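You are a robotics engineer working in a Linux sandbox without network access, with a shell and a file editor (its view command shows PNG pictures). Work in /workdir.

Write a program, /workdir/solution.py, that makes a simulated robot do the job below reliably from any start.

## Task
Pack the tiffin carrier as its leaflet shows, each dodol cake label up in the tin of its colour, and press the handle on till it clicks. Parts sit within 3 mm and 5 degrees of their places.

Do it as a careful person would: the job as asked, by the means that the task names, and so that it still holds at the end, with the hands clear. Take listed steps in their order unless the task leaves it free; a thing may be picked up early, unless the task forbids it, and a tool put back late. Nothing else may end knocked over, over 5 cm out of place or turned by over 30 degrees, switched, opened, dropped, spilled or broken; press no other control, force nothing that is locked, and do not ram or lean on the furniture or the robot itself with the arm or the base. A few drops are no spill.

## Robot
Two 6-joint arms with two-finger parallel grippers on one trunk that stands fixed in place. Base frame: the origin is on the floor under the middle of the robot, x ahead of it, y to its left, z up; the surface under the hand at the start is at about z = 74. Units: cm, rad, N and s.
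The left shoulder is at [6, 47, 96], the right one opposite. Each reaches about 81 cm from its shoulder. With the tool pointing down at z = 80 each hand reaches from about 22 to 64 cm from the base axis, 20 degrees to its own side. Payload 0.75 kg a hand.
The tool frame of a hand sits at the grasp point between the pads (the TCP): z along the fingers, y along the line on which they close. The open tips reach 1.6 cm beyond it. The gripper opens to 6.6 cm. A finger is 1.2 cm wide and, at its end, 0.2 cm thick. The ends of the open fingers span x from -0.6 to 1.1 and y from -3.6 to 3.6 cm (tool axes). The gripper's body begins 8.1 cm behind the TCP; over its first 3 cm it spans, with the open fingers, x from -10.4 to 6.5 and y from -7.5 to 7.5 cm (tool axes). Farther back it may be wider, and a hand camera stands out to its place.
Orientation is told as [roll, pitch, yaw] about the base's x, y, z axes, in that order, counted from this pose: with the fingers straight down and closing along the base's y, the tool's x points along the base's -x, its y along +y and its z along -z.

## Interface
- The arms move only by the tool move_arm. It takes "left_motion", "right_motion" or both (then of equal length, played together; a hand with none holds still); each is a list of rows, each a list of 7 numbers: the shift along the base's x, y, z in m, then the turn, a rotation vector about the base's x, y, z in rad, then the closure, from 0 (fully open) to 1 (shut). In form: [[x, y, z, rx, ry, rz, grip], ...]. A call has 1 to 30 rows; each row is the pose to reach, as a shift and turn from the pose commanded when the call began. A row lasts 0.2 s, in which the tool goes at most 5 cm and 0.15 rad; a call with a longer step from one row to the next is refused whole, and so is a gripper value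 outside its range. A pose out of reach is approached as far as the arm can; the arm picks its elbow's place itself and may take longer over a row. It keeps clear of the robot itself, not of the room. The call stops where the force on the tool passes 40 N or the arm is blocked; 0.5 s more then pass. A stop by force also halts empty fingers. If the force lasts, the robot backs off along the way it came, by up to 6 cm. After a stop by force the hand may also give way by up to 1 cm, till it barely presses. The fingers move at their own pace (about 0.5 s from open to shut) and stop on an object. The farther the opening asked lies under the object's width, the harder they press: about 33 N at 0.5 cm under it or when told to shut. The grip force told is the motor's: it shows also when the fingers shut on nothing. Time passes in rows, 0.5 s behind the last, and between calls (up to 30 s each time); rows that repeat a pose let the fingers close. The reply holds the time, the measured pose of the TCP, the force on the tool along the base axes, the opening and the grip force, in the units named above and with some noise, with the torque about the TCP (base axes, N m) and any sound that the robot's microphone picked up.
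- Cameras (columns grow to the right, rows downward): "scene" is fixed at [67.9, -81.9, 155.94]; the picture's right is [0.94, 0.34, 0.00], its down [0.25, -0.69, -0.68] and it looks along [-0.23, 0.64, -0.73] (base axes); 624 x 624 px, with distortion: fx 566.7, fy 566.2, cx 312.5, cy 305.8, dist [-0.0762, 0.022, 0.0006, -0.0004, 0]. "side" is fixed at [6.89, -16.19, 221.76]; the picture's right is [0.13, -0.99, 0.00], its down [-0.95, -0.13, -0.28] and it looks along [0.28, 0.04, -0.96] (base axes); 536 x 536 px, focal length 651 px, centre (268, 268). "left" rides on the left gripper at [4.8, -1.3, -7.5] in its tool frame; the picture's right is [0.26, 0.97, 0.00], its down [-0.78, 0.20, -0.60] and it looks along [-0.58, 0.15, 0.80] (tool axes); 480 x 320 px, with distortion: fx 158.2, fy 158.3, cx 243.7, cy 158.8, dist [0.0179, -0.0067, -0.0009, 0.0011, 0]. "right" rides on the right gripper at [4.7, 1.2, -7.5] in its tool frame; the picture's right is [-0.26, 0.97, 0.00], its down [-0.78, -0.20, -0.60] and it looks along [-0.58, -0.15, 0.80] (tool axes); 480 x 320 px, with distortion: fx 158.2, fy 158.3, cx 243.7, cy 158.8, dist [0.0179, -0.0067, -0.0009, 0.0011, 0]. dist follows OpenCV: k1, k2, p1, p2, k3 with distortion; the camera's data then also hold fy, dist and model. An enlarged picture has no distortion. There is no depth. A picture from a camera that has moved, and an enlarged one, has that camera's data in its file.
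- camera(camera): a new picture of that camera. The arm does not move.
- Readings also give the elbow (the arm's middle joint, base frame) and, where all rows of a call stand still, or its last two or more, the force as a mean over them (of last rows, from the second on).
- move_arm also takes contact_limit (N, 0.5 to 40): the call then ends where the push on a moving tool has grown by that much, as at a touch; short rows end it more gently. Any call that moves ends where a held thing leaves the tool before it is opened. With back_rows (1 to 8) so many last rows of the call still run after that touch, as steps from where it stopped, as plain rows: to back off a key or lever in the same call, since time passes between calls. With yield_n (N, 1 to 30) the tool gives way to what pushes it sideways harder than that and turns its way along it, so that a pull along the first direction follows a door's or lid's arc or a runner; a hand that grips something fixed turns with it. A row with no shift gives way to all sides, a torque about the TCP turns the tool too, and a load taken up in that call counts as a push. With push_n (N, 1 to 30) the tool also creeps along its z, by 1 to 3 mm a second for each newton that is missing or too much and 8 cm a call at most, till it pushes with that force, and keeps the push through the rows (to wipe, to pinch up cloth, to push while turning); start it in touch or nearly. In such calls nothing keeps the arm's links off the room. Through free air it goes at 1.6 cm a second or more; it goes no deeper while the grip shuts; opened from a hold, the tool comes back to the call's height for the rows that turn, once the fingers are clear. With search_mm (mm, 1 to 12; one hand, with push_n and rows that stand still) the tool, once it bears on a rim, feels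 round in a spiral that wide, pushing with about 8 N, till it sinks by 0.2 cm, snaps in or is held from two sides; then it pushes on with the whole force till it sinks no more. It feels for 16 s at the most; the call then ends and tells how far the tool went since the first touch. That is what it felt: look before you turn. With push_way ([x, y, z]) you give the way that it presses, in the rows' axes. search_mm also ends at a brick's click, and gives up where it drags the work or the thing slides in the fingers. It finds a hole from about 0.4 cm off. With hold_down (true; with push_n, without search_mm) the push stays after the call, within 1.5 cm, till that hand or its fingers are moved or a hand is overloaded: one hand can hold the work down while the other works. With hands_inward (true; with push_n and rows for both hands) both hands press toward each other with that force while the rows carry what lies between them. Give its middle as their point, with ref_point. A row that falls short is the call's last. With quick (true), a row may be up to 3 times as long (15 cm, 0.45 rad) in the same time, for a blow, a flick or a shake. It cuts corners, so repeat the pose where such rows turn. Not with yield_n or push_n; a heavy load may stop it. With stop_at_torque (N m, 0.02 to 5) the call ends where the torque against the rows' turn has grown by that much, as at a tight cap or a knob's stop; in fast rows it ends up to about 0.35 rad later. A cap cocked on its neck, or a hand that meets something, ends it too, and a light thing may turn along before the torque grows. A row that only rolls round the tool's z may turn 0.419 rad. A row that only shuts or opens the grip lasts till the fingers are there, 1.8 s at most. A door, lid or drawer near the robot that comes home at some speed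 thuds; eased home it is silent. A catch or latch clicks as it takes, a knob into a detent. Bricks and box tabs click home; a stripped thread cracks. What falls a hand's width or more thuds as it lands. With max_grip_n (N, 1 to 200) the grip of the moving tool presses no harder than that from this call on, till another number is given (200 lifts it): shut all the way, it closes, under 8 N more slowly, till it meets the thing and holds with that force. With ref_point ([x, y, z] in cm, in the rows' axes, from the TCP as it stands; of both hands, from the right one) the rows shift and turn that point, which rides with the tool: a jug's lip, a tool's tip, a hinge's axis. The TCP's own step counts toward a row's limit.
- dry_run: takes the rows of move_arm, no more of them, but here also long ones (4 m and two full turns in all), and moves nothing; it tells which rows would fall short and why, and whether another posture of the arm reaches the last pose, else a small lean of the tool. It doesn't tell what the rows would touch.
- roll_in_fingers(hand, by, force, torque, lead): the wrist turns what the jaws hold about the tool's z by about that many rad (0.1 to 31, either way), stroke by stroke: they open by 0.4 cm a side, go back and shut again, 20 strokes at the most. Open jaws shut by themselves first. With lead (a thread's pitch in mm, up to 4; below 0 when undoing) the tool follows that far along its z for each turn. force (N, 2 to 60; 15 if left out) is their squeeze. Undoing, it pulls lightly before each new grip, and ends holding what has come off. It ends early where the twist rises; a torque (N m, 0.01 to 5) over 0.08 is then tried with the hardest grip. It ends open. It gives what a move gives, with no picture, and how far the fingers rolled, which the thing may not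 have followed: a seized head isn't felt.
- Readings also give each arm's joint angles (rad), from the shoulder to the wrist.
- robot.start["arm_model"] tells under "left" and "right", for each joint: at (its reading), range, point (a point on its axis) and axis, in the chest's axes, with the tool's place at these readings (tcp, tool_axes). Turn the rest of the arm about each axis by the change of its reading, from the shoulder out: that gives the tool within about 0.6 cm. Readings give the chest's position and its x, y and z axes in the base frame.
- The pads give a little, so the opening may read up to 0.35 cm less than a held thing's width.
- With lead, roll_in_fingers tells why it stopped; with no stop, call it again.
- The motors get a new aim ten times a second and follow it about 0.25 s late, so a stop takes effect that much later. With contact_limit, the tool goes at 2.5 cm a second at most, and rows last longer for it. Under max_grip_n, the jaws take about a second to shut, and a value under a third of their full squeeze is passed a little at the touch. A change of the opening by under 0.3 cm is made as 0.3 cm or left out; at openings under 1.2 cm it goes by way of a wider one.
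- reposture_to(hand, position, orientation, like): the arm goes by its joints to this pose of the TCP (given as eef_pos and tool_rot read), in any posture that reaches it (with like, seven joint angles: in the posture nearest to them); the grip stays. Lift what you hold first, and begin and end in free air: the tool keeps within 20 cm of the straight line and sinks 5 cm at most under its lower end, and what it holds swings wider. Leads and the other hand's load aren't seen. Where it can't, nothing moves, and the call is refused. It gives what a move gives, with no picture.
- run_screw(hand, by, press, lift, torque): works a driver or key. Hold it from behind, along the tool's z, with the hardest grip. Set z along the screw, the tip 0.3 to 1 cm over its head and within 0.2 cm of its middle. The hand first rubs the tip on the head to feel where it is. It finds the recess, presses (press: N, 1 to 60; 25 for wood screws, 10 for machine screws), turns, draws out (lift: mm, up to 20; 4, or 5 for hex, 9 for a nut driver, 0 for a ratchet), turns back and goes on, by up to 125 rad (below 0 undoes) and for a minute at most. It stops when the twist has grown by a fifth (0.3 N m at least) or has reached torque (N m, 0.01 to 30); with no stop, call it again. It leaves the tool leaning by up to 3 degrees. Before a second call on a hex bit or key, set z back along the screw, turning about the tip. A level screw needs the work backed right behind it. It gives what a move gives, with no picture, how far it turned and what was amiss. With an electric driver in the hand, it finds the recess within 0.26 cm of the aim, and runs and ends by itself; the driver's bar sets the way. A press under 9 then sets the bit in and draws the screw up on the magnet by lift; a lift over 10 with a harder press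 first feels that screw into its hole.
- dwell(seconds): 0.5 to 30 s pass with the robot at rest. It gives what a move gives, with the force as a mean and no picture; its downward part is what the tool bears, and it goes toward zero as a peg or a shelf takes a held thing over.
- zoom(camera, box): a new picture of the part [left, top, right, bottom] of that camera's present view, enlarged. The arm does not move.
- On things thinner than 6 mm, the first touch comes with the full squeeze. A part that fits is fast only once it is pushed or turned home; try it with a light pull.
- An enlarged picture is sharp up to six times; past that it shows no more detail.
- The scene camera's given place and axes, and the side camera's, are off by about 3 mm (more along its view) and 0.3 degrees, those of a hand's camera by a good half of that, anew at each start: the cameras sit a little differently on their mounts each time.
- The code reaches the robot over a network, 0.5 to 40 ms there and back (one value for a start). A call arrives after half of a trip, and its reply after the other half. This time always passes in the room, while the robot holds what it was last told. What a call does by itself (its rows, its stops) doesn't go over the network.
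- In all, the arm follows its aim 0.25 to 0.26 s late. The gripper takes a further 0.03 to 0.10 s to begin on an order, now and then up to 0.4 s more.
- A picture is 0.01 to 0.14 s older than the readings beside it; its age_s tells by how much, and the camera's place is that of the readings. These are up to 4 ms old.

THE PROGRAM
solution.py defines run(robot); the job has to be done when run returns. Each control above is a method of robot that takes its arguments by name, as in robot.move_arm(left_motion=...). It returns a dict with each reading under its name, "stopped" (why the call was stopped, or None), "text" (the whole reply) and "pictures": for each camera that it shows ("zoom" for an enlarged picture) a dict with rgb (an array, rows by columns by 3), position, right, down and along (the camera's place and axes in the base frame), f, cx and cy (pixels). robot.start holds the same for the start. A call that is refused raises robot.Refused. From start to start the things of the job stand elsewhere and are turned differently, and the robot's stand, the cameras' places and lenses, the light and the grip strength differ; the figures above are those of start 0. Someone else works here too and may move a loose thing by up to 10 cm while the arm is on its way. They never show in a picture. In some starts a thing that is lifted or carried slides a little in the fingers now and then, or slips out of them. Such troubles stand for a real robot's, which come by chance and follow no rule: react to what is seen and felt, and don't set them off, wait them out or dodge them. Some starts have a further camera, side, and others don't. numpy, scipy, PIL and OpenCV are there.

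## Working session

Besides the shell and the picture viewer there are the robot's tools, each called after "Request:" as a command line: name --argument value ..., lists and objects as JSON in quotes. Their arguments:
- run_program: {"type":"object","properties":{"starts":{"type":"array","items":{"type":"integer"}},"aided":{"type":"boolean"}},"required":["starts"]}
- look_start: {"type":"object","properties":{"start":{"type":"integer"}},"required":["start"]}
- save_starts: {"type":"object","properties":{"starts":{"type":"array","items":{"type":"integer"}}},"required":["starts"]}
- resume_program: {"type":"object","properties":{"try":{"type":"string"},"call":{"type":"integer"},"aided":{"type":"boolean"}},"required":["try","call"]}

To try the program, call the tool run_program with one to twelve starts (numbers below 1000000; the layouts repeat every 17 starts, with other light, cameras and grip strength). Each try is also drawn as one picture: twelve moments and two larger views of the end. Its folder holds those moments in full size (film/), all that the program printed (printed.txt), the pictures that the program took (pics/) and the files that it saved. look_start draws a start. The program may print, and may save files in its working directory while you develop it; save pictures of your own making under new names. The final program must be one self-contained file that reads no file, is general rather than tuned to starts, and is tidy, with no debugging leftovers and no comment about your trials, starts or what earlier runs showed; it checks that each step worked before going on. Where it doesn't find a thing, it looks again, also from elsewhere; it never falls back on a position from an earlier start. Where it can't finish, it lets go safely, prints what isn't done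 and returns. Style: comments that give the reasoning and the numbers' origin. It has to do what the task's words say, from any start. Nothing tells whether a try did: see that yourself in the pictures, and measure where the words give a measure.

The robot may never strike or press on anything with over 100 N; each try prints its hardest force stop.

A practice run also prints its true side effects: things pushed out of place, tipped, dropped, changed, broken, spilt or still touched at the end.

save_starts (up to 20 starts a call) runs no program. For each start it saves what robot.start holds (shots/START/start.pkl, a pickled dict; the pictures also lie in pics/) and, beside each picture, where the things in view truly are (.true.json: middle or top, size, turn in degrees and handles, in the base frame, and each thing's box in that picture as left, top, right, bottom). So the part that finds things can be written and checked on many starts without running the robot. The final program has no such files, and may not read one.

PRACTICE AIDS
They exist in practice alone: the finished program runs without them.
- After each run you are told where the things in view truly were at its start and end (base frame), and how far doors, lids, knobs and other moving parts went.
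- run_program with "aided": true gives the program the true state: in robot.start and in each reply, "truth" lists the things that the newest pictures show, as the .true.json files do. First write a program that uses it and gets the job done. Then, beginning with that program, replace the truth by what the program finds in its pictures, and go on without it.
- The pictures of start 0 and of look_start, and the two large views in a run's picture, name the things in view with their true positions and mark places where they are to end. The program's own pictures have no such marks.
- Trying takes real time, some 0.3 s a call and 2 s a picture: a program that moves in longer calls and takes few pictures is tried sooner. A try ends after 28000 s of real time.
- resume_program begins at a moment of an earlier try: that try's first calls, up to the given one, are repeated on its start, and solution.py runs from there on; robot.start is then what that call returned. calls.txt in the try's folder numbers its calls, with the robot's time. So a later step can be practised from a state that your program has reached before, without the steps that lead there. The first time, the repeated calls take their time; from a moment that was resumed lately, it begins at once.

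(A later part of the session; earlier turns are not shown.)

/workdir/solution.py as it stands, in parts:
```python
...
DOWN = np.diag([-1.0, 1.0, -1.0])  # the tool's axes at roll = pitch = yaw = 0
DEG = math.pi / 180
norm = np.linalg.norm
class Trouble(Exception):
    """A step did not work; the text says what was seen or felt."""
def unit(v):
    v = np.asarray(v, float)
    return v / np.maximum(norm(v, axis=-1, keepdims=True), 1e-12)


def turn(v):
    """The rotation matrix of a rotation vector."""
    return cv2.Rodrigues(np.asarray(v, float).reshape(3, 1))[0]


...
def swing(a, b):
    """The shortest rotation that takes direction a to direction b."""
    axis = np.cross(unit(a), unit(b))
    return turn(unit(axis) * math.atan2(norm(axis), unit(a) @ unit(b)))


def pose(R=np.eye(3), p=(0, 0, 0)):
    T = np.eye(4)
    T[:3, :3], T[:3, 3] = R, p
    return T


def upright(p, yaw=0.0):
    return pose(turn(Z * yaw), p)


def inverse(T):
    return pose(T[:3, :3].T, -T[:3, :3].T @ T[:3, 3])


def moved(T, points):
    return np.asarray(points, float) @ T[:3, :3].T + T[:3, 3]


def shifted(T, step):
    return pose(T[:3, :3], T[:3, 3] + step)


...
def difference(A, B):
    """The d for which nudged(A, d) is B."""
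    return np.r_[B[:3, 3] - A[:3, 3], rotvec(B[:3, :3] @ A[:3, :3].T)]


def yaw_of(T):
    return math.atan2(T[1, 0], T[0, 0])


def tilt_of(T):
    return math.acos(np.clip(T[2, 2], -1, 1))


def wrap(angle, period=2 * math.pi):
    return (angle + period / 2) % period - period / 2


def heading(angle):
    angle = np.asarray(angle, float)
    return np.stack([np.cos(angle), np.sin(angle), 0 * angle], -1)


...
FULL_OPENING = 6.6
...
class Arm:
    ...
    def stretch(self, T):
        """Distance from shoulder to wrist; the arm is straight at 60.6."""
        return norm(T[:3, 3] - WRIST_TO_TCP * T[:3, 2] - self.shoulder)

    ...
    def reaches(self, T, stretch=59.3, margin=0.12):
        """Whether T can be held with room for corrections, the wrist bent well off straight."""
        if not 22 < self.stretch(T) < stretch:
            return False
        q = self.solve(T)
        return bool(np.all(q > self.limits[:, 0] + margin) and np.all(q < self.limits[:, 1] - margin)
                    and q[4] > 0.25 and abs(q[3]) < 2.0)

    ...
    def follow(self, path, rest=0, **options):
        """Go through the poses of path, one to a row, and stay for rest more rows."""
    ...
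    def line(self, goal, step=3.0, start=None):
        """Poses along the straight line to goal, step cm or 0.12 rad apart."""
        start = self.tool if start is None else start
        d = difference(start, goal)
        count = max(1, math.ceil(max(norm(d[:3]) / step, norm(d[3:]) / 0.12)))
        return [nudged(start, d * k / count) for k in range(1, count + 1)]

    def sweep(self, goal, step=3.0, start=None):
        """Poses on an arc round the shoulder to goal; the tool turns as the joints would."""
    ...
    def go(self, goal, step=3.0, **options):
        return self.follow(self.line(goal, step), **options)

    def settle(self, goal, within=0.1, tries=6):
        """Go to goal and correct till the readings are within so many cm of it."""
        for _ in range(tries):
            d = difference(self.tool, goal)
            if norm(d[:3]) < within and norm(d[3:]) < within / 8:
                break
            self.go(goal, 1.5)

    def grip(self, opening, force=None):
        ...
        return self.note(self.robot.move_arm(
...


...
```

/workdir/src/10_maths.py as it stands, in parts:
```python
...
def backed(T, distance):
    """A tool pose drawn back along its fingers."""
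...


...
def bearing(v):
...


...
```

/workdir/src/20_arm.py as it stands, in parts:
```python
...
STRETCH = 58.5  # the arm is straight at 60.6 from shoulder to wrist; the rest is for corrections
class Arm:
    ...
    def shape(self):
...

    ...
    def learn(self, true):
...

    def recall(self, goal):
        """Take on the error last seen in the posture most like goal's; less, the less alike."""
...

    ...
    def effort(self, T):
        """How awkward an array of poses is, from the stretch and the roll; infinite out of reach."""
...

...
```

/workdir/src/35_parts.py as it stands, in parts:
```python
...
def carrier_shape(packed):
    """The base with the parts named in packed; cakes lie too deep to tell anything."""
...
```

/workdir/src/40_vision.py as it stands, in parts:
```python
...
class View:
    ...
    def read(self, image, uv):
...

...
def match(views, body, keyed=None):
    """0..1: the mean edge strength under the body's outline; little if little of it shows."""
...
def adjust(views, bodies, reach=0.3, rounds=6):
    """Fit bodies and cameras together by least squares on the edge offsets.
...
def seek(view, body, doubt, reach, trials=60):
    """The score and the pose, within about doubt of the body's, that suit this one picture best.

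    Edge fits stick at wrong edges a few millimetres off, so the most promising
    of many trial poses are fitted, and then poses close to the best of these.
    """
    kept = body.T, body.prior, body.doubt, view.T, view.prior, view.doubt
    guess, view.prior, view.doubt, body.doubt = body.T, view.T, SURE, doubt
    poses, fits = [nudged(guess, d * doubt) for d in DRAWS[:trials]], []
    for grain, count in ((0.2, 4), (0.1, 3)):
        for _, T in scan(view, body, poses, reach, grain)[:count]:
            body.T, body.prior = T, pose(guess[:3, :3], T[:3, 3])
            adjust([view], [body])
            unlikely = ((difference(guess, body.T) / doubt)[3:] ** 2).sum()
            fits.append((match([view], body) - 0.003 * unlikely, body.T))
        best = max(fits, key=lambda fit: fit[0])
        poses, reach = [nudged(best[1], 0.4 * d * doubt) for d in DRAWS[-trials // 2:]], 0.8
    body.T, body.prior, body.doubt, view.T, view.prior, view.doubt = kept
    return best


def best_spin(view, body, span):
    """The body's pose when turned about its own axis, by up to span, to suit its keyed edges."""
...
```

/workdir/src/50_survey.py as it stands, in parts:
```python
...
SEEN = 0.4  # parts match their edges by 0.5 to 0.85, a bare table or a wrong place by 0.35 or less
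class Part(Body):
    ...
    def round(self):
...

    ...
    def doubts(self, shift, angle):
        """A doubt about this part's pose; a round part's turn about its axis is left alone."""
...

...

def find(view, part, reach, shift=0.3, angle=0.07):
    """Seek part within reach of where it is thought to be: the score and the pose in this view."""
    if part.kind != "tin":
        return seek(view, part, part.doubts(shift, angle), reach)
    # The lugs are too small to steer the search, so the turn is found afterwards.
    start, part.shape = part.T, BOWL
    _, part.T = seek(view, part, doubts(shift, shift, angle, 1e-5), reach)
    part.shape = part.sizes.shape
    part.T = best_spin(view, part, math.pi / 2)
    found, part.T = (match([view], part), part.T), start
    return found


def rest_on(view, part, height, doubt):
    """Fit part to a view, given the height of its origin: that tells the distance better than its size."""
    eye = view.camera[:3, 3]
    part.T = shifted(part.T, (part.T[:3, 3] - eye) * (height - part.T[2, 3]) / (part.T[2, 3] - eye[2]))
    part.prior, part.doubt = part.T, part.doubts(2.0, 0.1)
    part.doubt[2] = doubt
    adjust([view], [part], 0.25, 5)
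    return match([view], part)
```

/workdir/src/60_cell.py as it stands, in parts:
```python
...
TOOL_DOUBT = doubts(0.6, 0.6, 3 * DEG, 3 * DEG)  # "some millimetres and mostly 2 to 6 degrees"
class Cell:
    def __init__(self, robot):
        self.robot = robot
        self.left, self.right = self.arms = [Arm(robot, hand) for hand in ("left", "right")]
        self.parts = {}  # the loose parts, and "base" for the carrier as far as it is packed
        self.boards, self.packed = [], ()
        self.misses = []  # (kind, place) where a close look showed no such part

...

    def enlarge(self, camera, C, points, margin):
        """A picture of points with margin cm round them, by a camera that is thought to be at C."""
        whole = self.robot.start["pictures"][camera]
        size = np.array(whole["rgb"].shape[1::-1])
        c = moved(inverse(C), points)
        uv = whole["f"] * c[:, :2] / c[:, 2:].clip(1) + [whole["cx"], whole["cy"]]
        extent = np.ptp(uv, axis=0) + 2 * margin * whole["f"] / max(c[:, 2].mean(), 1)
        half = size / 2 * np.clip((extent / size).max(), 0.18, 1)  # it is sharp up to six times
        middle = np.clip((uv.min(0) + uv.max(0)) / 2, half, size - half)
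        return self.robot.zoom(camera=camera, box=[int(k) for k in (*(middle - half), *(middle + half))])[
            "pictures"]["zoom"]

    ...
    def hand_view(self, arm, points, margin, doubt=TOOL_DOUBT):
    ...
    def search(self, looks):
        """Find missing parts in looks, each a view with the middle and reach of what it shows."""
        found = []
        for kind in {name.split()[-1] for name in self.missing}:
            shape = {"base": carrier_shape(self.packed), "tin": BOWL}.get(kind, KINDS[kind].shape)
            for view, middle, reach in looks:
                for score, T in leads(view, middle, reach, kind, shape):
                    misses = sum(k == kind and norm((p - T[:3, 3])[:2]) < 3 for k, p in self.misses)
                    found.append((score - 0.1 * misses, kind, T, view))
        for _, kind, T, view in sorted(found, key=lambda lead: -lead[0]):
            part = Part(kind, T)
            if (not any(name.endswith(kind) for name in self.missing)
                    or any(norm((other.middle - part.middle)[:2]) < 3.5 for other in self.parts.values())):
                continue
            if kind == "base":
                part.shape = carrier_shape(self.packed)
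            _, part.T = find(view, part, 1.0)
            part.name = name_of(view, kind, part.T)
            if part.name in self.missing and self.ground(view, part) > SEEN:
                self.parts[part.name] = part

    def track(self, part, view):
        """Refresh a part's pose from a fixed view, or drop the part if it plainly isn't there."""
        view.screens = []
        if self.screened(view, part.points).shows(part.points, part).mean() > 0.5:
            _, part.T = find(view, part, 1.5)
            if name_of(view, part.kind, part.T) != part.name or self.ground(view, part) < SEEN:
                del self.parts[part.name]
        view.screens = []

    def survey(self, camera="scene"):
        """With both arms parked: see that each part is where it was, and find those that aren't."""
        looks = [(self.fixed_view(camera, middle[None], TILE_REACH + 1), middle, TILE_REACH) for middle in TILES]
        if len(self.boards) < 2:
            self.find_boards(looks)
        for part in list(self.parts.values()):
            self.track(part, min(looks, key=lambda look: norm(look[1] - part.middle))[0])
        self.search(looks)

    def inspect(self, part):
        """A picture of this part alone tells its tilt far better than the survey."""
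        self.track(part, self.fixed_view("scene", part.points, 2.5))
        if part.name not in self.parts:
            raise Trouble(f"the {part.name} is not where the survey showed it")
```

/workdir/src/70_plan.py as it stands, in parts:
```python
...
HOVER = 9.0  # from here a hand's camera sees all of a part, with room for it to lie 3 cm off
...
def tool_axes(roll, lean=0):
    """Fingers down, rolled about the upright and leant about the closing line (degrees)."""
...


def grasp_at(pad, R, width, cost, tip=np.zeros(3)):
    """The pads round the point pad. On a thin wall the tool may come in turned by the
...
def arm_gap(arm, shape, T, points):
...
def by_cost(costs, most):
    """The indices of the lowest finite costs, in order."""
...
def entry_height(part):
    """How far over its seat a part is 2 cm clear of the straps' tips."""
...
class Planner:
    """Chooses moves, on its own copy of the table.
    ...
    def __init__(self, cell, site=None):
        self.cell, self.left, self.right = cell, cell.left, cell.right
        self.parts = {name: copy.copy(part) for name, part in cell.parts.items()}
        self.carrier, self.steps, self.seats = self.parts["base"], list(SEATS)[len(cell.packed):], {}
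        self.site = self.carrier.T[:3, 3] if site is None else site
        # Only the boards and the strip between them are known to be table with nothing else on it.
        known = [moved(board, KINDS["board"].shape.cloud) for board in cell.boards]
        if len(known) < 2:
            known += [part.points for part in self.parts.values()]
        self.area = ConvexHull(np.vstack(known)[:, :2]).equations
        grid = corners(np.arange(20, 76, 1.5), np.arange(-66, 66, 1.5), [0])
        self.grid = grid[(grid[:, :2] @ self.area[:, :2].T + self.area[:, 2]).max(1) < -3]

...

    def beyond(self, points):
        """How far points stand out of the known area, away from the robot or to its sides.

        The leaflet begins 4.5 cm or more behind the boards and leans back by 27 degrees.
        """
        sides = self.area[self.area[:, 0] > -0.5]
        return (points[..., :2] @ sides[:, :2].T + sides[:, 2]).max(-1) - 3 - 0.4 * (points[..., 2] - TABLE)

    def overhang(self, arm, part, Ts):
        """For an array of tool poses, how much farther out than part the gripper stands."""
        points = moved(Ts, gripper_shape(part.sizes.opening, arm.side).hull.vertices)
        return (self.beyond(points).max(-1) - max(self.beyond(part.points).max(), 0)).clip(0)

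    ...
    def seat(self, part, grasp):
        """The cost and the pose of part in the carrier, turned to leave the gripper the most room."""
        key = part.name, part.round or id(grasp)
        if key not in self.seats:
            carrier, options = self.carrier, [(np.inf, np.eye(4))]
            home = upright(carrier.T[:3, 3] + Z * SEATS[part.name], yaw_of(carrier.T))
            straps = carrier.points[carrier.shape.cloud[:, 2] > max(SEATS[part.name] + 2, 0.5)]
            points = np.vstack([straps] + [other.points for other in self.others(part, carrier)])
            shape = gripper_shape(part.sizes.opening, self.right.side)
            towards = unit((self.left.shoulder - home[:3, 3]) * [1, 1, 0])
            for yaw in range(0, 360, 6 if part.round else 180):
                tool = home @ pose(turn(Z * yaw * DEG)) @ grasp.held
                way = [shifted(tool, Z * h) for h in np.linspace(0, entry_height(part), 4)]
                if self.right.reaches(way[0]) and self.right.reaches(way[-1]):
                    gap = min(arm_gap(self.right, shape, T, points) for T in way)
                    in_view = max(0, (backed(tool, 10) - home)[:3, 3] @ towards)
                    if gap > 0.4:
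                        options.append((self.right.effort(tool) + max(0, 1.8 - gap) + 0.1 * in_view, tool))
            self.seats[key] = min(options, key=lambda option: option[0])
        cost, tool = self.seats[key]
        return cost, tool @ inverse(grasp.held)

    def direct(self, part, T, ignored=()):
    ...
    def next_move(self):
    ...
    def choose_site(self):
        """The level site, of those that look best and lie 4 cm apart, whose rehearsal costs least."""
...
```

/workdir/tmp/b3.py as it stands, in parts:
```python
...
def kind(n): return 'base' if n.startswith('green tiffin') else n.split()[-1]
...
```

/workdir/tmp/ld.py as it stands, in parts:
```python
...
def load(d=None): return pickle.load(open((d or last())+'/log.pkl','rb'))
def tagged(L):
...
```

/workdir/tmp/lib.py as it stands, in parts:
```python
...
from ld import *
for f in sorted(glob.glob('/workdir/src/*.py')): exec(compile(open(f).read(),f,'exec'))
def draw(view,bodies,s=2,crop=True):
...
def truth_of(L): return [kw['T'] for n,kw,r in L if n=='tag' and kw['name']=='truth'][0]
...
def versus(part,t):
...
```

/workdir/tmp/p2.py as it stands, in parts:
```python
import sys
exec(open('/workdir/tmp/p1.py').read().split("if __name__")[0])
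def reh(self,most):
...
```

```bash
cd /workdir; python - <<'E'
# move the known area into Cell
p='src/70_plan.py';s=open(p).read()
a=s.index('        # Only the boards and the strip');b=s.index('        grid = corners')
s=s[:a]+s[b:]
s=s.replace("self.area[:, :2].T + self.area[:, 2]).max(1) < -3","cell.area[:, :2].T + cell.area[:, 2]).max(1) < -3")
a=s.index('    def beyond');b=s.index('    def overhang')
beyond=s[a:b];s=s[:a]+s[b:]
s=s.replace("self.beyond(","self.cell.beyond(")
open(p,'w').write(s)
p='src/60_cell.py';s=open(p).read()
s=s.replace('    def enlarge','''    def mark_area(self):
        """Only the boards and the strip between them are known to be table with nothing else on it."""
        known = [moved(board, KINDS["board"].shape.cloud) for board in self.boards]
        if len(known) < 2:
            known += [part.points for part in self.parts.values()]
        self.area = ConvexHull(np.vstack(known)[:, :2]).equations

'''+beyond+'    def enlarge')
s=s.replace("        self.boards, self.packed = [], ()\n","        self.boards, self.packed, self.area = [], (), None\n")
s=s.replace('''        self.search(looks)

    def inspect''','''        self.search(looks)
        if self.boards or self.parts:
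            self.mark_area()
        #D dbg_parts(self, "survey")

    def inspect''')
s=s.replace("_, part.T = find(view, part, 1.0)","_, part.T = find(view, part, 1.0, spin=math.pi / 2)").replace("_, part.T = find(view, part, 1.5)","_, part.T = find(view, part, 1.5, spin=math.pi / 2)")
open(p,'w').write(s)
p='src/50_survey.py';s=open(p).read()
a=s.index('def find(');b=s.index('def rest_on')
s=s[:a]+'''def find(view, part, reach, angle=0.07, spin=0.3):
    """Seek part within reach of where it is thought to be: the score and the pose in this view."""
    if part.kind != "tin":
        return seek(view, part, part.doubts(0.3, angle), reach)
    # The lugs are too small to steer the search, so the turn is found afterwards.
    start, part.shape = part.T, BOWL
    _, part.T = seek(view, part, doubts(0.3, 0.3, angle, 1e-5), reach)
    part.shape = part.sizes.shape
    part.T = best_spin(view, part, spin)
    found, part.T = seek(view, part, part.doubts(0.15, 0.03), 0.2, 2), start
    return found


'''+s[b:]
open(p,'w').write(s)
p='src/40_vision.py';s=open(p).read()
s=s.replace("DRAWS[-trials // 2:]], 0.8","DRAWS[:1 + trials // 2]], min(reach, 0.8)")
open(p,'w').write(s)
p='tmp/p1.py';s=open(p).read()
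s=s.replace("    return c\n","    c.mark_area();return c\n");open(p,'w').write(s)
E
cat > src/80_work.py <<'E'


# ----------------------------------------------------------------------------
# Doing the moves
# ----------------------------------------------------------------------------

LIFT = 3.5  # a part is lifted and lowered straight over this height
STILL = doubts(0.03, 0.03, 0.001, 0.001)  # of a camera that has not moved since its last picture


def standing(T):
    """The carrier's pose with any tipping taken out: a push on its straps rocks it on its foot."""
    return upright(moved(T, -TIN_HEIGHT * Z) + TIN_HEIGHT * Z, yaw_of(T))


def gates(part):
    """The heights over its seat at which a part is looked at, and how far off it may be there."""
    tips, top = STRAP_TOP - SEATS[part.name], entry_height(part)
    if part.kind == "cake":  # the fingers clear the tin's wall by 2 mm
        rim = -FLOOR + 1
        return [(h, 0.3) for h in np.linspace(top, rim, 1 + math.ceil((top - rim) / 6))[:-1]] + [
            (rim, 0.15), (1.5, 0.1)]
    if part.kind == "lid":  # its skirt has 1.6 mm of play in the rim
        return [(top, 0.3), (2.2, 0.12), (SKIRT + 0.3, 0.07)]
    if part.kind == "handle":
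        return [(top, 0.25), (tips + 0.4, 0.08)]
    # The wall clears the straps by 6 mm, and a lug's funnel takes in a tip that is 2.5 mm off.
    tips -= LUG_BOTTOM
    threaded = np.linspace(tips - 1.4, 1.0, 1 + math.ceil((tips - 2.4) / 3.5))
    return [(top, 0.25), (tips + 1.6, 0.15), (tips + 0.4, 0.09)] + [(h, 0.25) for h in threaded]


def misfit(part, goal):
    """How far part lies beside goal and over it, and by what angle it is tilted."""
    keys = np.outer([0] if part.round else [-STRAP, STRAP], X) - Z * CAKE_HEIGHT * (part.kind == "cake")
    off = moved(part.T, keys) - moved(goal, keys)
    return (norm(off[:, :2], axis=1).max(), off[:, 2].mean(),
            math.acos(np.clip(part.T[:3, 2] @ goal[:3, 2], -1, 1)))


class Packer(Cell):
    def obstacles(self, arm):
        other, = (other for other in self.arms if other is not arm)
        return np.vstack([other.points] + [part.points for part in self.parts.values() if part is not arm.load])

    def room(self, arm, T, points):
        """The least room round the hand, its load and the forearm at T."""
        outline, gap = moved(T, arm.shape.hull.vertices), arm_gap(arm, arm.shape, T, points)
        if arm.load:
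            hull = arm.load.shape.hull
            outline = np.vstack([outline, moved(T @ arm.hold, hull.vertices)])
            gap = min(gap, hull.distance(moved(inverse(T @ arm.hold), points)).min())
        if self.area is not None:
            gap = min(gap, max(3 - self.beyond(outline).max(), 1.5))
        return min(gap, outline[:, 2].min() - TABLE - BOARD[2] + 1)

    def travel(self, arm, goal):
        """Go to goal by the shortest of some routes that keeps 3.5 cm off everything, or comes nearest to that."""
        def via(T, height, radius):
            T = shifted(T, Z * max(height - T[2, 3], 0))
            inward = unit((arm.shoulder - T[:3, 3]) * [1, 1, 0])
            T = shifted(T, inward * max(arm.distance(T[:3, 3]) - radius, 0))
            return shifted(T, inward * 1.2 * max(arm.stretch(T) - STRETCH, 0))

        start, points, routes = arm.tool, self.obstacles(arm), []
        ends = min(self.room(arm, T, points) for T in (start, goal))
        for height, radius in itertools.product((0, 85, 91, 98, 104), (99, 48, 38)):
            a, b = via(start, height, radius), via(goal, height, radius)
            path = arm.line(a) + arm.sweep(b, start=a) + arm.line(goal, start=b)
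            rooms = np.array([self.room(arm, T, points) for T in path])
            unreached = sum(not arm.reaches(T, STRETCH + 1.5, 0.02) for T in path)
            routes.append((((3.5 - rooms).clip(0) ** 2).sum() + unreached + 0.05 * len(path), rooms.min(), path))
        _, least, path = min(routes, key=lambda route: route[0])
        #D dbg(f"  travel {arm.hand} n={len(path)} least={least:.1f} ends={ends:.1f} top={max(T[2,3] for T in path):.0f} to {goal[:3,3].round(1)}")
        if least < min(ends, 1.0) - 0.5:
            raise Trouble(f"the {arm.hand} arm has no clear way")
        arm.follow(path)
        arm.recall(goal)

    def park(self):
        """Both hands go back beside the trunk, out of the fixed cameras' view."""
        for arm in self.arms:
            goal = pose(turn(Z * -0.9 * arm.side) @ DOWN, [11, 20 * arm.side, 104])
            if norm((arm.read - goal)[:3, 3]) > 3:
                self.travel(arm, goal)
            if arm.closure and not arm.load:
                arm.grip(FULL_OPENING)

    def sight(self, arm, part, reach):
        """Look at a lying part from over it; that tells where the tool truly is."""
        view = self.hand_view(arm, part.points, reach)
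        score, T = find(view, part, reach + 0.5, 0.08)
        #D dbg(f"  sight {part.name} {score:.2f} d={fmt(difference(part.T,T))}")
        if score < SEEN + 0.05 or norm((T - part.T)[:3, 3]) > reach + 1:
            self.misses.append((part.kind, part.T[:3, 3]))
            del self.parts[part.name]
            raise Trouble(f"the {arm.hand} hand's camera does not show the {part.name} where it was")
        view.T = part.T @ inverse(T) @ view.T
        part.prior, part.doubt = part.T, part.doubts(0.6, 2 * DEG)
        if part.level:
            part.doubt[2:5] = 0.05, 0.3 * DEG, 0.3 * DEG
        adjust([view], [part], 0.15, 4)
        arm.learn(view.T)
        #D dbg(f"     err={fmt(arm.error)} {vs(part)}")

    def grasp(self, arm, part, grasp):
        """Come in along the fingers, looking twice, and shut them on the part."""
        self.travel(arm, backed(part.T @ grasp.approach, HOVER))
        arm.grip(FULL_OPENING)
        for distance, reach in ((HOVER, 3.0), (4.0, 1.0)):
            arm.settle(backed(part.T @ grasp.approach, distance), 0.3, 2)
            self.sight(arm, part, reach)
        arm.grip(part.sizes.opening)
        arm.settle(backed(part.T @ grasp.approach, 2.2), 0.15, 2)
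        arm.go(part.T @ grasp.approach, 1.0)
        #D dbg(f"  at grasp d={fmt(difference(part.T@grasp.approach,arm.tool))}")
        arm.grip(0, part.sizes.force)
        #D dbg(f"  opening {arm.opening}")
        if not grasp.width[0] < arm.opening < grasp.width[1]:
            raise Trouble(f"the fingers shut to {arm.opening} cm, so not on the {part.name}")

    def pick(self, arm, part, grasp):
        self.grasp(arm, part, grasp)
        arm.load, arm.hold, part.level = part, inverse(grasp.held), False
        arm.go(shifted(arm.tool, LIFT * Z), 1.0)
        self.check_hold(arm)

    def check_hold(self, arm):
        """See by the hand's own camera that the part is in the fingers, and how."""
        part, view = arm.load, self.hand_view(arm, arm.load.points, 1.5)
        score, T = find(view, part, 1.5, 0.1)
        #D dbg(f"  hold {part.name} {score:.2f} d={fmt(difference(part.T,T))} {vs(part)}")
        if score < SEEN or norm((T - part.T)[:3, 3]) > 2:
            arm.load = None
            del self.parts[part.name]
            raise Trouble(f"the {part.name} is not in the fingers")
        part.T, arm.hold = T, inverse(view.T) @ T

    def tool_for(self, arm, grasp, goal):
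        """The tool's pose that brings its load to goal. A cake that hangs a little
        askew is left so, with its lowest edge at goal: it settles when it is let go."""
        if arm.load.kind != "cake":
            return goal @ inverse(arm.hold)
        R, bottom = (goal @ grasp.held)[:3, :3], -CAKE_HEIGHT * Z
        dip = CAKE_RADIUS * norm((R @ arm.hold[:3, 2])[:2])
        return pose(R, moved(goal, bottom) + dip * Z - R @ moved(arm.hold, bottom))

    def put(self, arm, grasp, goal):
        part = arm.load
        self.travel(arm, shifted(self.tool_for(arm, grasp, goal), LIFT * Z))
        self.check_hold(arm)
        tool = self.tool_for(arm, grasp, goal)
        arm.settle(shifted(tool, 1.5 * Z), 0.2, 3)
        # The tool's height is known to a few millimetres, and the arm gives 1 mm for each newton.
        arm.go(shifted(tool, Z * (0.1 if part.kind == "cake" else -0.25)), 0.5)
        #D dbg(f"  put d={fmt(difference(tool,arm.tool))}")
        arm.load, part.T = None, goal
        arm.grip(part.sizes.opening)
        arm.go(backed(arm.tool, 6), 1.5)

    def observer_pose(self):
        """Where the left hand's camera sees both straps side by side, from 20 to 30 cm off."""
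        left, axis = self.left, self.carrier.T[:3, 3]
        towards = bearing(left.shoulder - axis)
        towards += wrap(yaw_of(self.carrier.T) + math.pi / 2 - towards, math.pi)
        sight, poses, costs = unit([-0.33, 0.1, 0.94]), [], []  # it looks past the fingers that way
        for distance, height, aside in itertools.product((23, 26, 29, 33), (107, 103), (0, -15, 15, -30, 30)):
            eye = axis * [1, 1, 0] + distance * heading(towards + aside * DEG) + height * Z
            look = unit(axis + 11 * Z - eye)
            for roll in np.arange(0, 360, 20) * DEG:
                R = turn(look * roll) @ swing(sight, look)
                poses.append(pose(R, eye - R @ left.mount[:3, 3]))
                costs.append(0.06 * distance - 0.02 * height + abs(aside) / 100)
        points = self.obstacles(left)
        for k, in by_cost(left.effort(np.array(poses)) + costs, len(poses)):
            if left.reaches(poses[k]) and self.room(left, poses[k], points) > 2.9:
                return poses[k]
        raise Trouble("the left hand's camera cannot get a view of the carrier")

    def watch(self, part, first=False):
        """Fit the carrier, the part and both tools to a picture from each hand."""
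        left, right, carrier, reach = self.left, self.right, self.carrier, 3.5 if first else 1.0
        if right.load:
            part.T = right.tool @ right.hold
        far = self.hand_view(left, np.vstack([carrier.points, part.points]), reach, TOOL_DOUBT if first else STILL)
        top = carrier.points[norm(carrier.points - part.T[:3, 3], axis=1) < 9]
        near = self.hand_view(right, np.vstack([top, part.points]), 1.5)
        far.screens.append((right.shape, near, np.eye(4), 0.2))
        carrier.prior, carrier.doubt = standing(carrier.T), doubts(0.3, 0.05, 0.5 * DEG, 2 * DEG)
        part.prior, part.doubt = part.T, part.doubts(0.6, 4 * DEG)
        free = far, near, carrier, part

        def fitted(poses):
            for item, T in zip(free, poses):
                item.T = T
            adjust([far, near], [carrier, part], 0.25)
            return [match([view], body) for view in (far, near) for body in (carrier, part)], [k.T for k in free]

        # Edges are only caught from 2 mm off, so beside what was expected two fresh starts are
        # tried: the right tool placed by the part as the left hand sees it, and by the carrier.
        starts = [[item.T for item in free]]
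        seen = find(far, carrier, reach)[1]
        if first:
            far.T = carrier.T @ inverse(seen) @ far.T
        else:
            carrier.T = seen
        hold = inverse(near.T) @ find(near, part, 1.0)[1]
        by_part = find(far, part, min(reach, 2))[1] @ inverse(hold)
        by_carrier = carrier.T @ inverse(find(near, carrier, min(reach, 2))[1]) @ near.T
        starts += [[far.T, tool, carrier.T, tool @ hold] for tool in (by_part, by_carrier)]
        fits = [fitted(poses) for poses in starts]
        scores, poses = max(fits, key=lambda fit: sum(fit[0]) + 0.02 * (fit is fits[0]))
        for item, T in zip(free, poses):
            item.T = T
        #D dbg(f"   watch {np.round(scores,2)} {np.round([sum(f[0]) for f in fits],2)} dtool={fmt(difference(near.prior,near.T))} {vs_rel(part,carrier)}"); dbg_watch(far,near,carrier,part)
        if scores[0] < SEEN or max(scores[1], scores[3]) < SEEN:
            raise Trouble(f"the hands' cameras lost sight of the {'carrier' if scores[0] < SEEN else part.name}")
        left.learn(far.T)
        right.learn(near.T)
        right.hold = inverse(near.T) @ part.T

    def insert(self, part, grasp, seat):
        """Lower the held part into the carrier, correcting by sight at each gate."""
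        arm, seat = self.right, inverse(standing(self.carrier.T)) @ seat

        def goal(height):
            return shifted(standing(self.carrier.T) @ seat, Z * height)

        stops = gates(part)
        self.travel(arm, self.tool_for(arm, grasp, goal(stops[0][0])))
        self.travel(self.left, self.observer_pose())
        self.watch(part, first=True)
        k = tries = 0
        for _ in range(len(stops) + 20):
            height, tolerance = stops[k]
            threaded = part.kind == "tin" and k > 2
            arm.go(self.tool_for(arm, grasp, goal(height)), 1.0)
            if not threaded:  # against the straps, correcting by the readings would only wind the arm up
                arm.settle(self.tool_for(arm, grasp, goal(height)), tolerance / 2, 3)
            self.watch(part)
            beside, over, tilt = misfit(part, goal(height))
            #D dbg(f"  gate {k} h={height:.1f} beside={beside:.2f} over={over:.2f} tilt={tilt/DEG:.1f} carrier tilt={tilt_of(self.carrier.T)/DEG:.1f}")
            tilt *= part.kind != "cake"
            if threaded and (over > 0.7 or tilt > 7 * DEG):  # caught on a strap
                k, tries = k - 1, 0
            elif max(beside, abs(over) / 3, 3 * tilt) < tolerance * (1 + tries / 4):
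                k, tries = k + 1, 0
            else:
                tries += 1
            if k == len(stops):
                break
        else:
            raise Trouble(f"the {part.name} does not line up with the carrier")
        arm.go(self.tool_for(arm, grasp, goal(0 if part.kind in ("cake", "handle") else -0.2)), 0.4)
        #D self.watch(part); dbg(f"  down {np.round(misfit(part,goal(0)),2)} {self.robot.heard()}")
        arm.load = None
        arm.grip(arm.opening + 0.55 if part.kind == "cake" else part.sizes.opening)
        arm.go(backed(arm.tool, 2), 0.7)
        arm.settle(backed(arm.tool, 2.5), 0.2, 1)
        self.watch(part)
        found = misfit(part, goal(0))
        #D dbg(f"  released {np.round(found,2)} {vs(part)} {vs(self.carrier)}")
        self.withdraw(arm)
        return found

    def withdraw(self, arm):
        """Take the tool, with what it may hold, straight out from between the straps."""
        low = moved(arm.tool, arm.shape.hull.vertices)
        if arm.load:
            low = np.vstack([low, arm.load.points])
        if norm((low - self.carrier.T[:3, 3])[:, :2], axis=1).min() < STRAP + 2:
            rise = self.carrier.T[2, 3] + STRAP_TOP + 2 - low[:, 2].min()
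            if arm.tool[2, 2] > -0.7 and not arm.load:  # a level tool is drawn back instead
                arm.go(backed(arm.tool, 5), 1.5)
            elif rise > 0:
                arm.go(shifted(arm.tool, rise * Z), 1.5)

    def press_handle(self, handle):
        """Take the perched handle from above, push till it clicks, and try it with a light pull."""
        arm = self.right
        options = [grasp_at(GRIP_HEIGHT * Z, tool_axes(roll), (1.4, 2.1), 0) for roll in (0, 180)]
        grasp = min(options, key=lambda option: arm.effort(handle.T @ option.held))
        self.grasp(arm, handle, grasp)
        for force in (10, 20, 30):
            reply = arm.follow([arm.tool], 10, push_n=force)
            #D self.watch(handle); dbg(f"  press {force} {self.robot.heard()} f={reply['right_wrist_force']} z={arm.read[2,3]:.2f} rel={(inverse(self.carrier.T)@handle.T)[:3,3].round(2)}")
            if "click" in reply["text"]:
                break
        arm.grip(handle.sizes.opening)
        arm.go(backed(arm.tool, 6), 1.5)

    def pack(self, part, grasp, seat):
        self.pick(self.right, part, grasp)
        self.withdraw(self.right)
        beside, over, tilt = self.insert(part, grasp, seat)
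        if part.kind == "handle":
            self.press_handle(part)
        elif max(beside, abs(over)) > 0.25 or tilt > 4 * DEG:
            print(f"The {part.name} lies {10 * beside:.1f} mm beside and {10 * over:.1f} mm over its place.")
        del self.parts[part.name]
        self.packed += (part.name,)
        self.carrier.shape = carrier_shape(self.packed)
        print(f"Packed the {part.name}.")

    def step(self, site):
        move = Planner(self, site).next_move()
        if move:
            self.inspect(self.parts[move.name])
            move = Planner(self, site).next_move()
        if not move:
            raise Trouble("found no way to move the next part")
        part = self.parts[move.name]
        #D dbg(f"MOVE {move.name} {move.arm.hand} final={move.final} lean={math.acos(-(part.T@move.grasp.approach)[2,2])/DEG:.0f} level={part.level} {part.T[:3,3].round(1)} -> {move.goal[:3,3].round(1)} {vs(part)}")
        if move.final:
            self.pack(part, move.grasp, move.goal)
        else:
            self.pick(move.arm, part, move.grasp)
            self.put(move.arm, move.grasp, move.goal)


def run(robot):
    packer, site = Packer(robot), None
    for _ in range(40):
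        packer.park()
        if len(packer.packed) == len(SEATS):
            return
        packer.survey()
        if packer.missing:
            raise Trouble(f"missing {packer.missing}")
        if site is None:
            site = Planner(packer).choose_site()
        packer.step(site)
E
cat > tmp/dev.py <<'E'


import pickle, traceback, time, re
TRUTH = {}
class Rec:
    """records all calls"""
    def __init__(s, robot):
        s._r = robot; s.start = robot.start; s.Refused = robot.Refused; s.log = [('start', {}, robot.start)]; s.sounds = []; s.n = 0
    def __getattr__(s, n):
        def f(**kw):
            r = getattr(s._r, n)(**kw); s.log.append((n, kw, r)); s.n += 1
            TRUTH.update({t['name']: t for t in r.get('truth', [])})
            extra = [l for l in r['text'].split('\n') if n != 'zoom' and not re.match(r'(time|left_|right_|chest|left joints|right joints)', l)]
            if extra: s.sounds += extra; dbg('  ## ' + ' / '.join(extra)[:300])
            return r
        return f
    def heard(s):
        o, s.sounds = s.sounds, []; return len(o)
    def tag(s, name, **kw): s.log.append(('tag', dict(name=name, **kw), {}))
    def save(s): pickle.dump(s.log, open('log.pkl', 'wb'))
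DBG = []; REC = [None]
def dbg(t): DBG.append('%3d %s' % (REC[0].n if REC[0] else 0, t))
def fmt(d): return '(%.2f %.2f %.2f|%.1f %.1f %.1f)' % (*d[:3], *(d[3:] / DEG))
def true_name(n): return dict(base='green tiffin tin', lid='tiffin lid', handle='tiffin handle').get(n) or n.replace(' tin', ' tiffin tin').replace(' cake', ' dodol cake')
OFF = dict(base=-5.45, tin=2.25, cake=1.3, lid=-.8, handle=-2.45)
def centre(p): return p.T[:3, 3] - OFF[p.kind] * p.T[:3, 2]
def vs(p):
    t = TRUTH.get(true_name(p.name))
    if not t: return ''
    return 'vs[%.1f %.1f %.1f t%.0f/%d y%.0f]' % (*(centre(p) - t['centre']), tilt_of(p.T) / DEG, t['tilt'], 0 if p.round else wrap(yaw_of(p.T) / DEG - t['yaw'], 180))
def vs_rel(p, c):
    t, u = TRUTH.get(true_name(p.name)), TRUTH.get(true_name('base'))
    if not (t and u): return ''
    return 'rel[%.2f %.2f %.2f t%d/%d y%.0f]' % (*(centre(p) - centre(c) - t['centre'] + u['centre']), t['tilt'], u['tilt'], 0 if p.round else wrap((yaw_of(p.T) - yaw_of(c.T)) / DEG - t['yaw'] + u['yaw'], 180))
def dbg_parts(cell, what):
    if REC[0]: REC[0].tag(what, parts={n: p.T for n, p in cell.parts.items()}, boards=list(cell.boards), packed=cell.packed, truth=dict(TRUTH))
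    bad = [f'{n} {vs(p)}' for n, p in cell.parts.items() if true_name(n) in TRUTH and norm(centre(p) - TRUTH[true_name(n)]['centre']) > 1.3]
    dbg(f'{what}: boards={len(cell.boards)} missing={cell.missing} {bad or ""}')
def dbg_watch(far, near, carrier, part):
    if REC[0]: REC[0].tag('watch', far=far.camera, near=near.camera, tool=near.T, carrier=carrier.T, part=part.T, pname=part.name, truth=dict(TRUTH))
real_run = run
def run(robot):
    REC[0] = robot = Rec(robot); t0 = time.process_time()
    try: real_run(robot)
    except Exception:
        dbg(traceback.format_exc()); print(traceback.format_exc()[-400:])
    finally:
        dbg('cpu %.0f' % (time.process_time() - t0)); open('dbg.txt', 'w').write('\n'.join(DBG) + '\n'); robot.save()
E
cat > build.py <<'E'
import glob,sys,re
s=''.join(open(f).read() for f in sorted(glob.glob('/workdir/src/*.py')))
if 'final' in sys.argv: s=re.sub(r'^ *#D .*\n','',s,flags=re.M)
else:
    s=s.replace('#D ','')+open('/workdir/tmp/dev.py').read()
    for extra in sys.argv[1:]: s+=open(extra).read()
compile(s,'solution.py','exec');open('/workdir/solution.py','w').write(s);print(len(s.split('\n')),'lines')
E
cat > tmp/replay.py <<'E'
# runs solution.py (dev build) on the replies of an earlier try, as far as they last
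import sys,pickle,os,numpy as np
class End(Exception): pass
class Replay:
    Refused=ValueError
    def __init__(s,d):
        s.L=[e for e in pickle.load(open(d+'/log.pkl','rb')) if e[0]!='tag'];s.start=s.L[0][2];s.k=0
    def __getattr__(s,n):
        def f(**kw):
            s.k+=1
            if s.k>=len(s.L) or s.L[s.k][0]!=n: raise End(f'{s.k} {n}')
            return s.L[s.k][2]
        return f
if __name__=='__main__':
    r=Replay(sys.argv[1]);os.chdir('/workdir/tmp');G={};exec(compile(open('/workdir/solution.py').read(),'/workdir/solution.py','exec'),G);G['Rec'].save=lambda s:0;G['run'](r)
E
python build.py; cat > tmp/c1.py <<'E'
exec(open('/workdir/tmp/lib.py').read());import time
for s in (0,2,6,9,10,12):
    L=load(f'/workdir/runs/008_start{s}');t=tagged(L);T=truth_of(L);t0=time.time()
    class RB:
        start=L[0][2];k=-1
        def zoom(self,**kw): self.k+=1;return dict(pictures=dict(zoom=t[f'tile{self.k%3}']))
    c=Cell(RB());c.survey();t1=time.time();c.survey()
    B=[T[n] for n in('tiffin tin board','tiffin cake board')]
    print(s,'%.0f/%.0fs'%(t1-t0,time.time()-t1),c.missing,[min((round(float(norm(b[:2,3]-u['centre'][:2])),1),round(float(wrap(yaw_of(b)/DEG-u['yaw'],180)))) for u in B) for b in c.boards],
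      ' '.join('%s%s:%.1f/%.0f/%.0f'%(n[0]+p.kind[:2],'L'*p.level,norm(versus(p,T[true_name(n)])[0]),*versus(p,T[true_name(n)])[1:]) for n,p in c.parts.items()))
E
python tmp/c1.py
```

```text
1858 lines
0 5/2s [] [(0.3, -90), (0.8, -90)] rti:0.4/0/0 lli:0.3/0/0 yti:0.4/0/-0 rca:0.3/-2/0 pti:0.5/-0/0 gcaL:0.3/0/0 pca:0.4/2/0 bbaL:0.6/0/0 hhaL:0.4/0/0 ycaL:0.5/0/0
2 5/2s [] [(1.0, 90), (1.3, 89)] lli:0.7/-1/0 rti:1.0/0/-0 yti:1.1/1/-0 ptiL:1.2/0/-1 rca:0.8/1/0 pcaL:0.9/0/0 ycaL:1.1/0/0 gca:0.8/-2/0 hhaL:1.0/0/0 bbaL:1.3/0/-1
6 5/2s [] [(0.3, -90), (0.4, 90)] rtiL:0.5/0/-0 lli:0.4/1/0 pti:0.4/0/1 ytiL:0.3/0/-0 rca:0.2/-0/0 gca:0.4/16/0 yca:0.3/-2/0 pcaL:0.4/0/0 hhaL:0.2/0/0 bbaL:0.4/0/79
9 5/3s [] [(0.7, 89), (0.2, -90)] rtiL:0.2/0/-1 yti:0.3/1/-0 pti:0.6/1/-0 lliL:0.9/0/0 gca:1.8/2/0 rca:1.8/2/0 ycaL:0.7/0/0 pca:1.6/2/0 hhaL:0.5/0/-0 bbaL:0.5/0/-0
10 5/2s [] [(0.3, -90), (0.3, -90)] lli:0.6/1/0 rti:0.7/0/-1 yti:0.8/0/0 pti:0.2/-0/0 pcaL:0.4/0/0 rca:0.7/3/0 bbaL:0.3/0/0 ycaL:0.3/0/0 gca:0.3/-3/0 hhaL:0.4/0/-0
12 6/3s [] [(0.7, 90), (0.7, 90)] lli:0.6/0/0 rtiL:0.6/0/0 yti:0.6/1/-0 rca:0.7/5/0 pti:0.6/-1/-1 pcaL:0.7/0/0 gcaL:0.6/0/0 hhaL:0.5/0/0 ycaL:0.5/0/0 bbaL:0.6/0/-0
```

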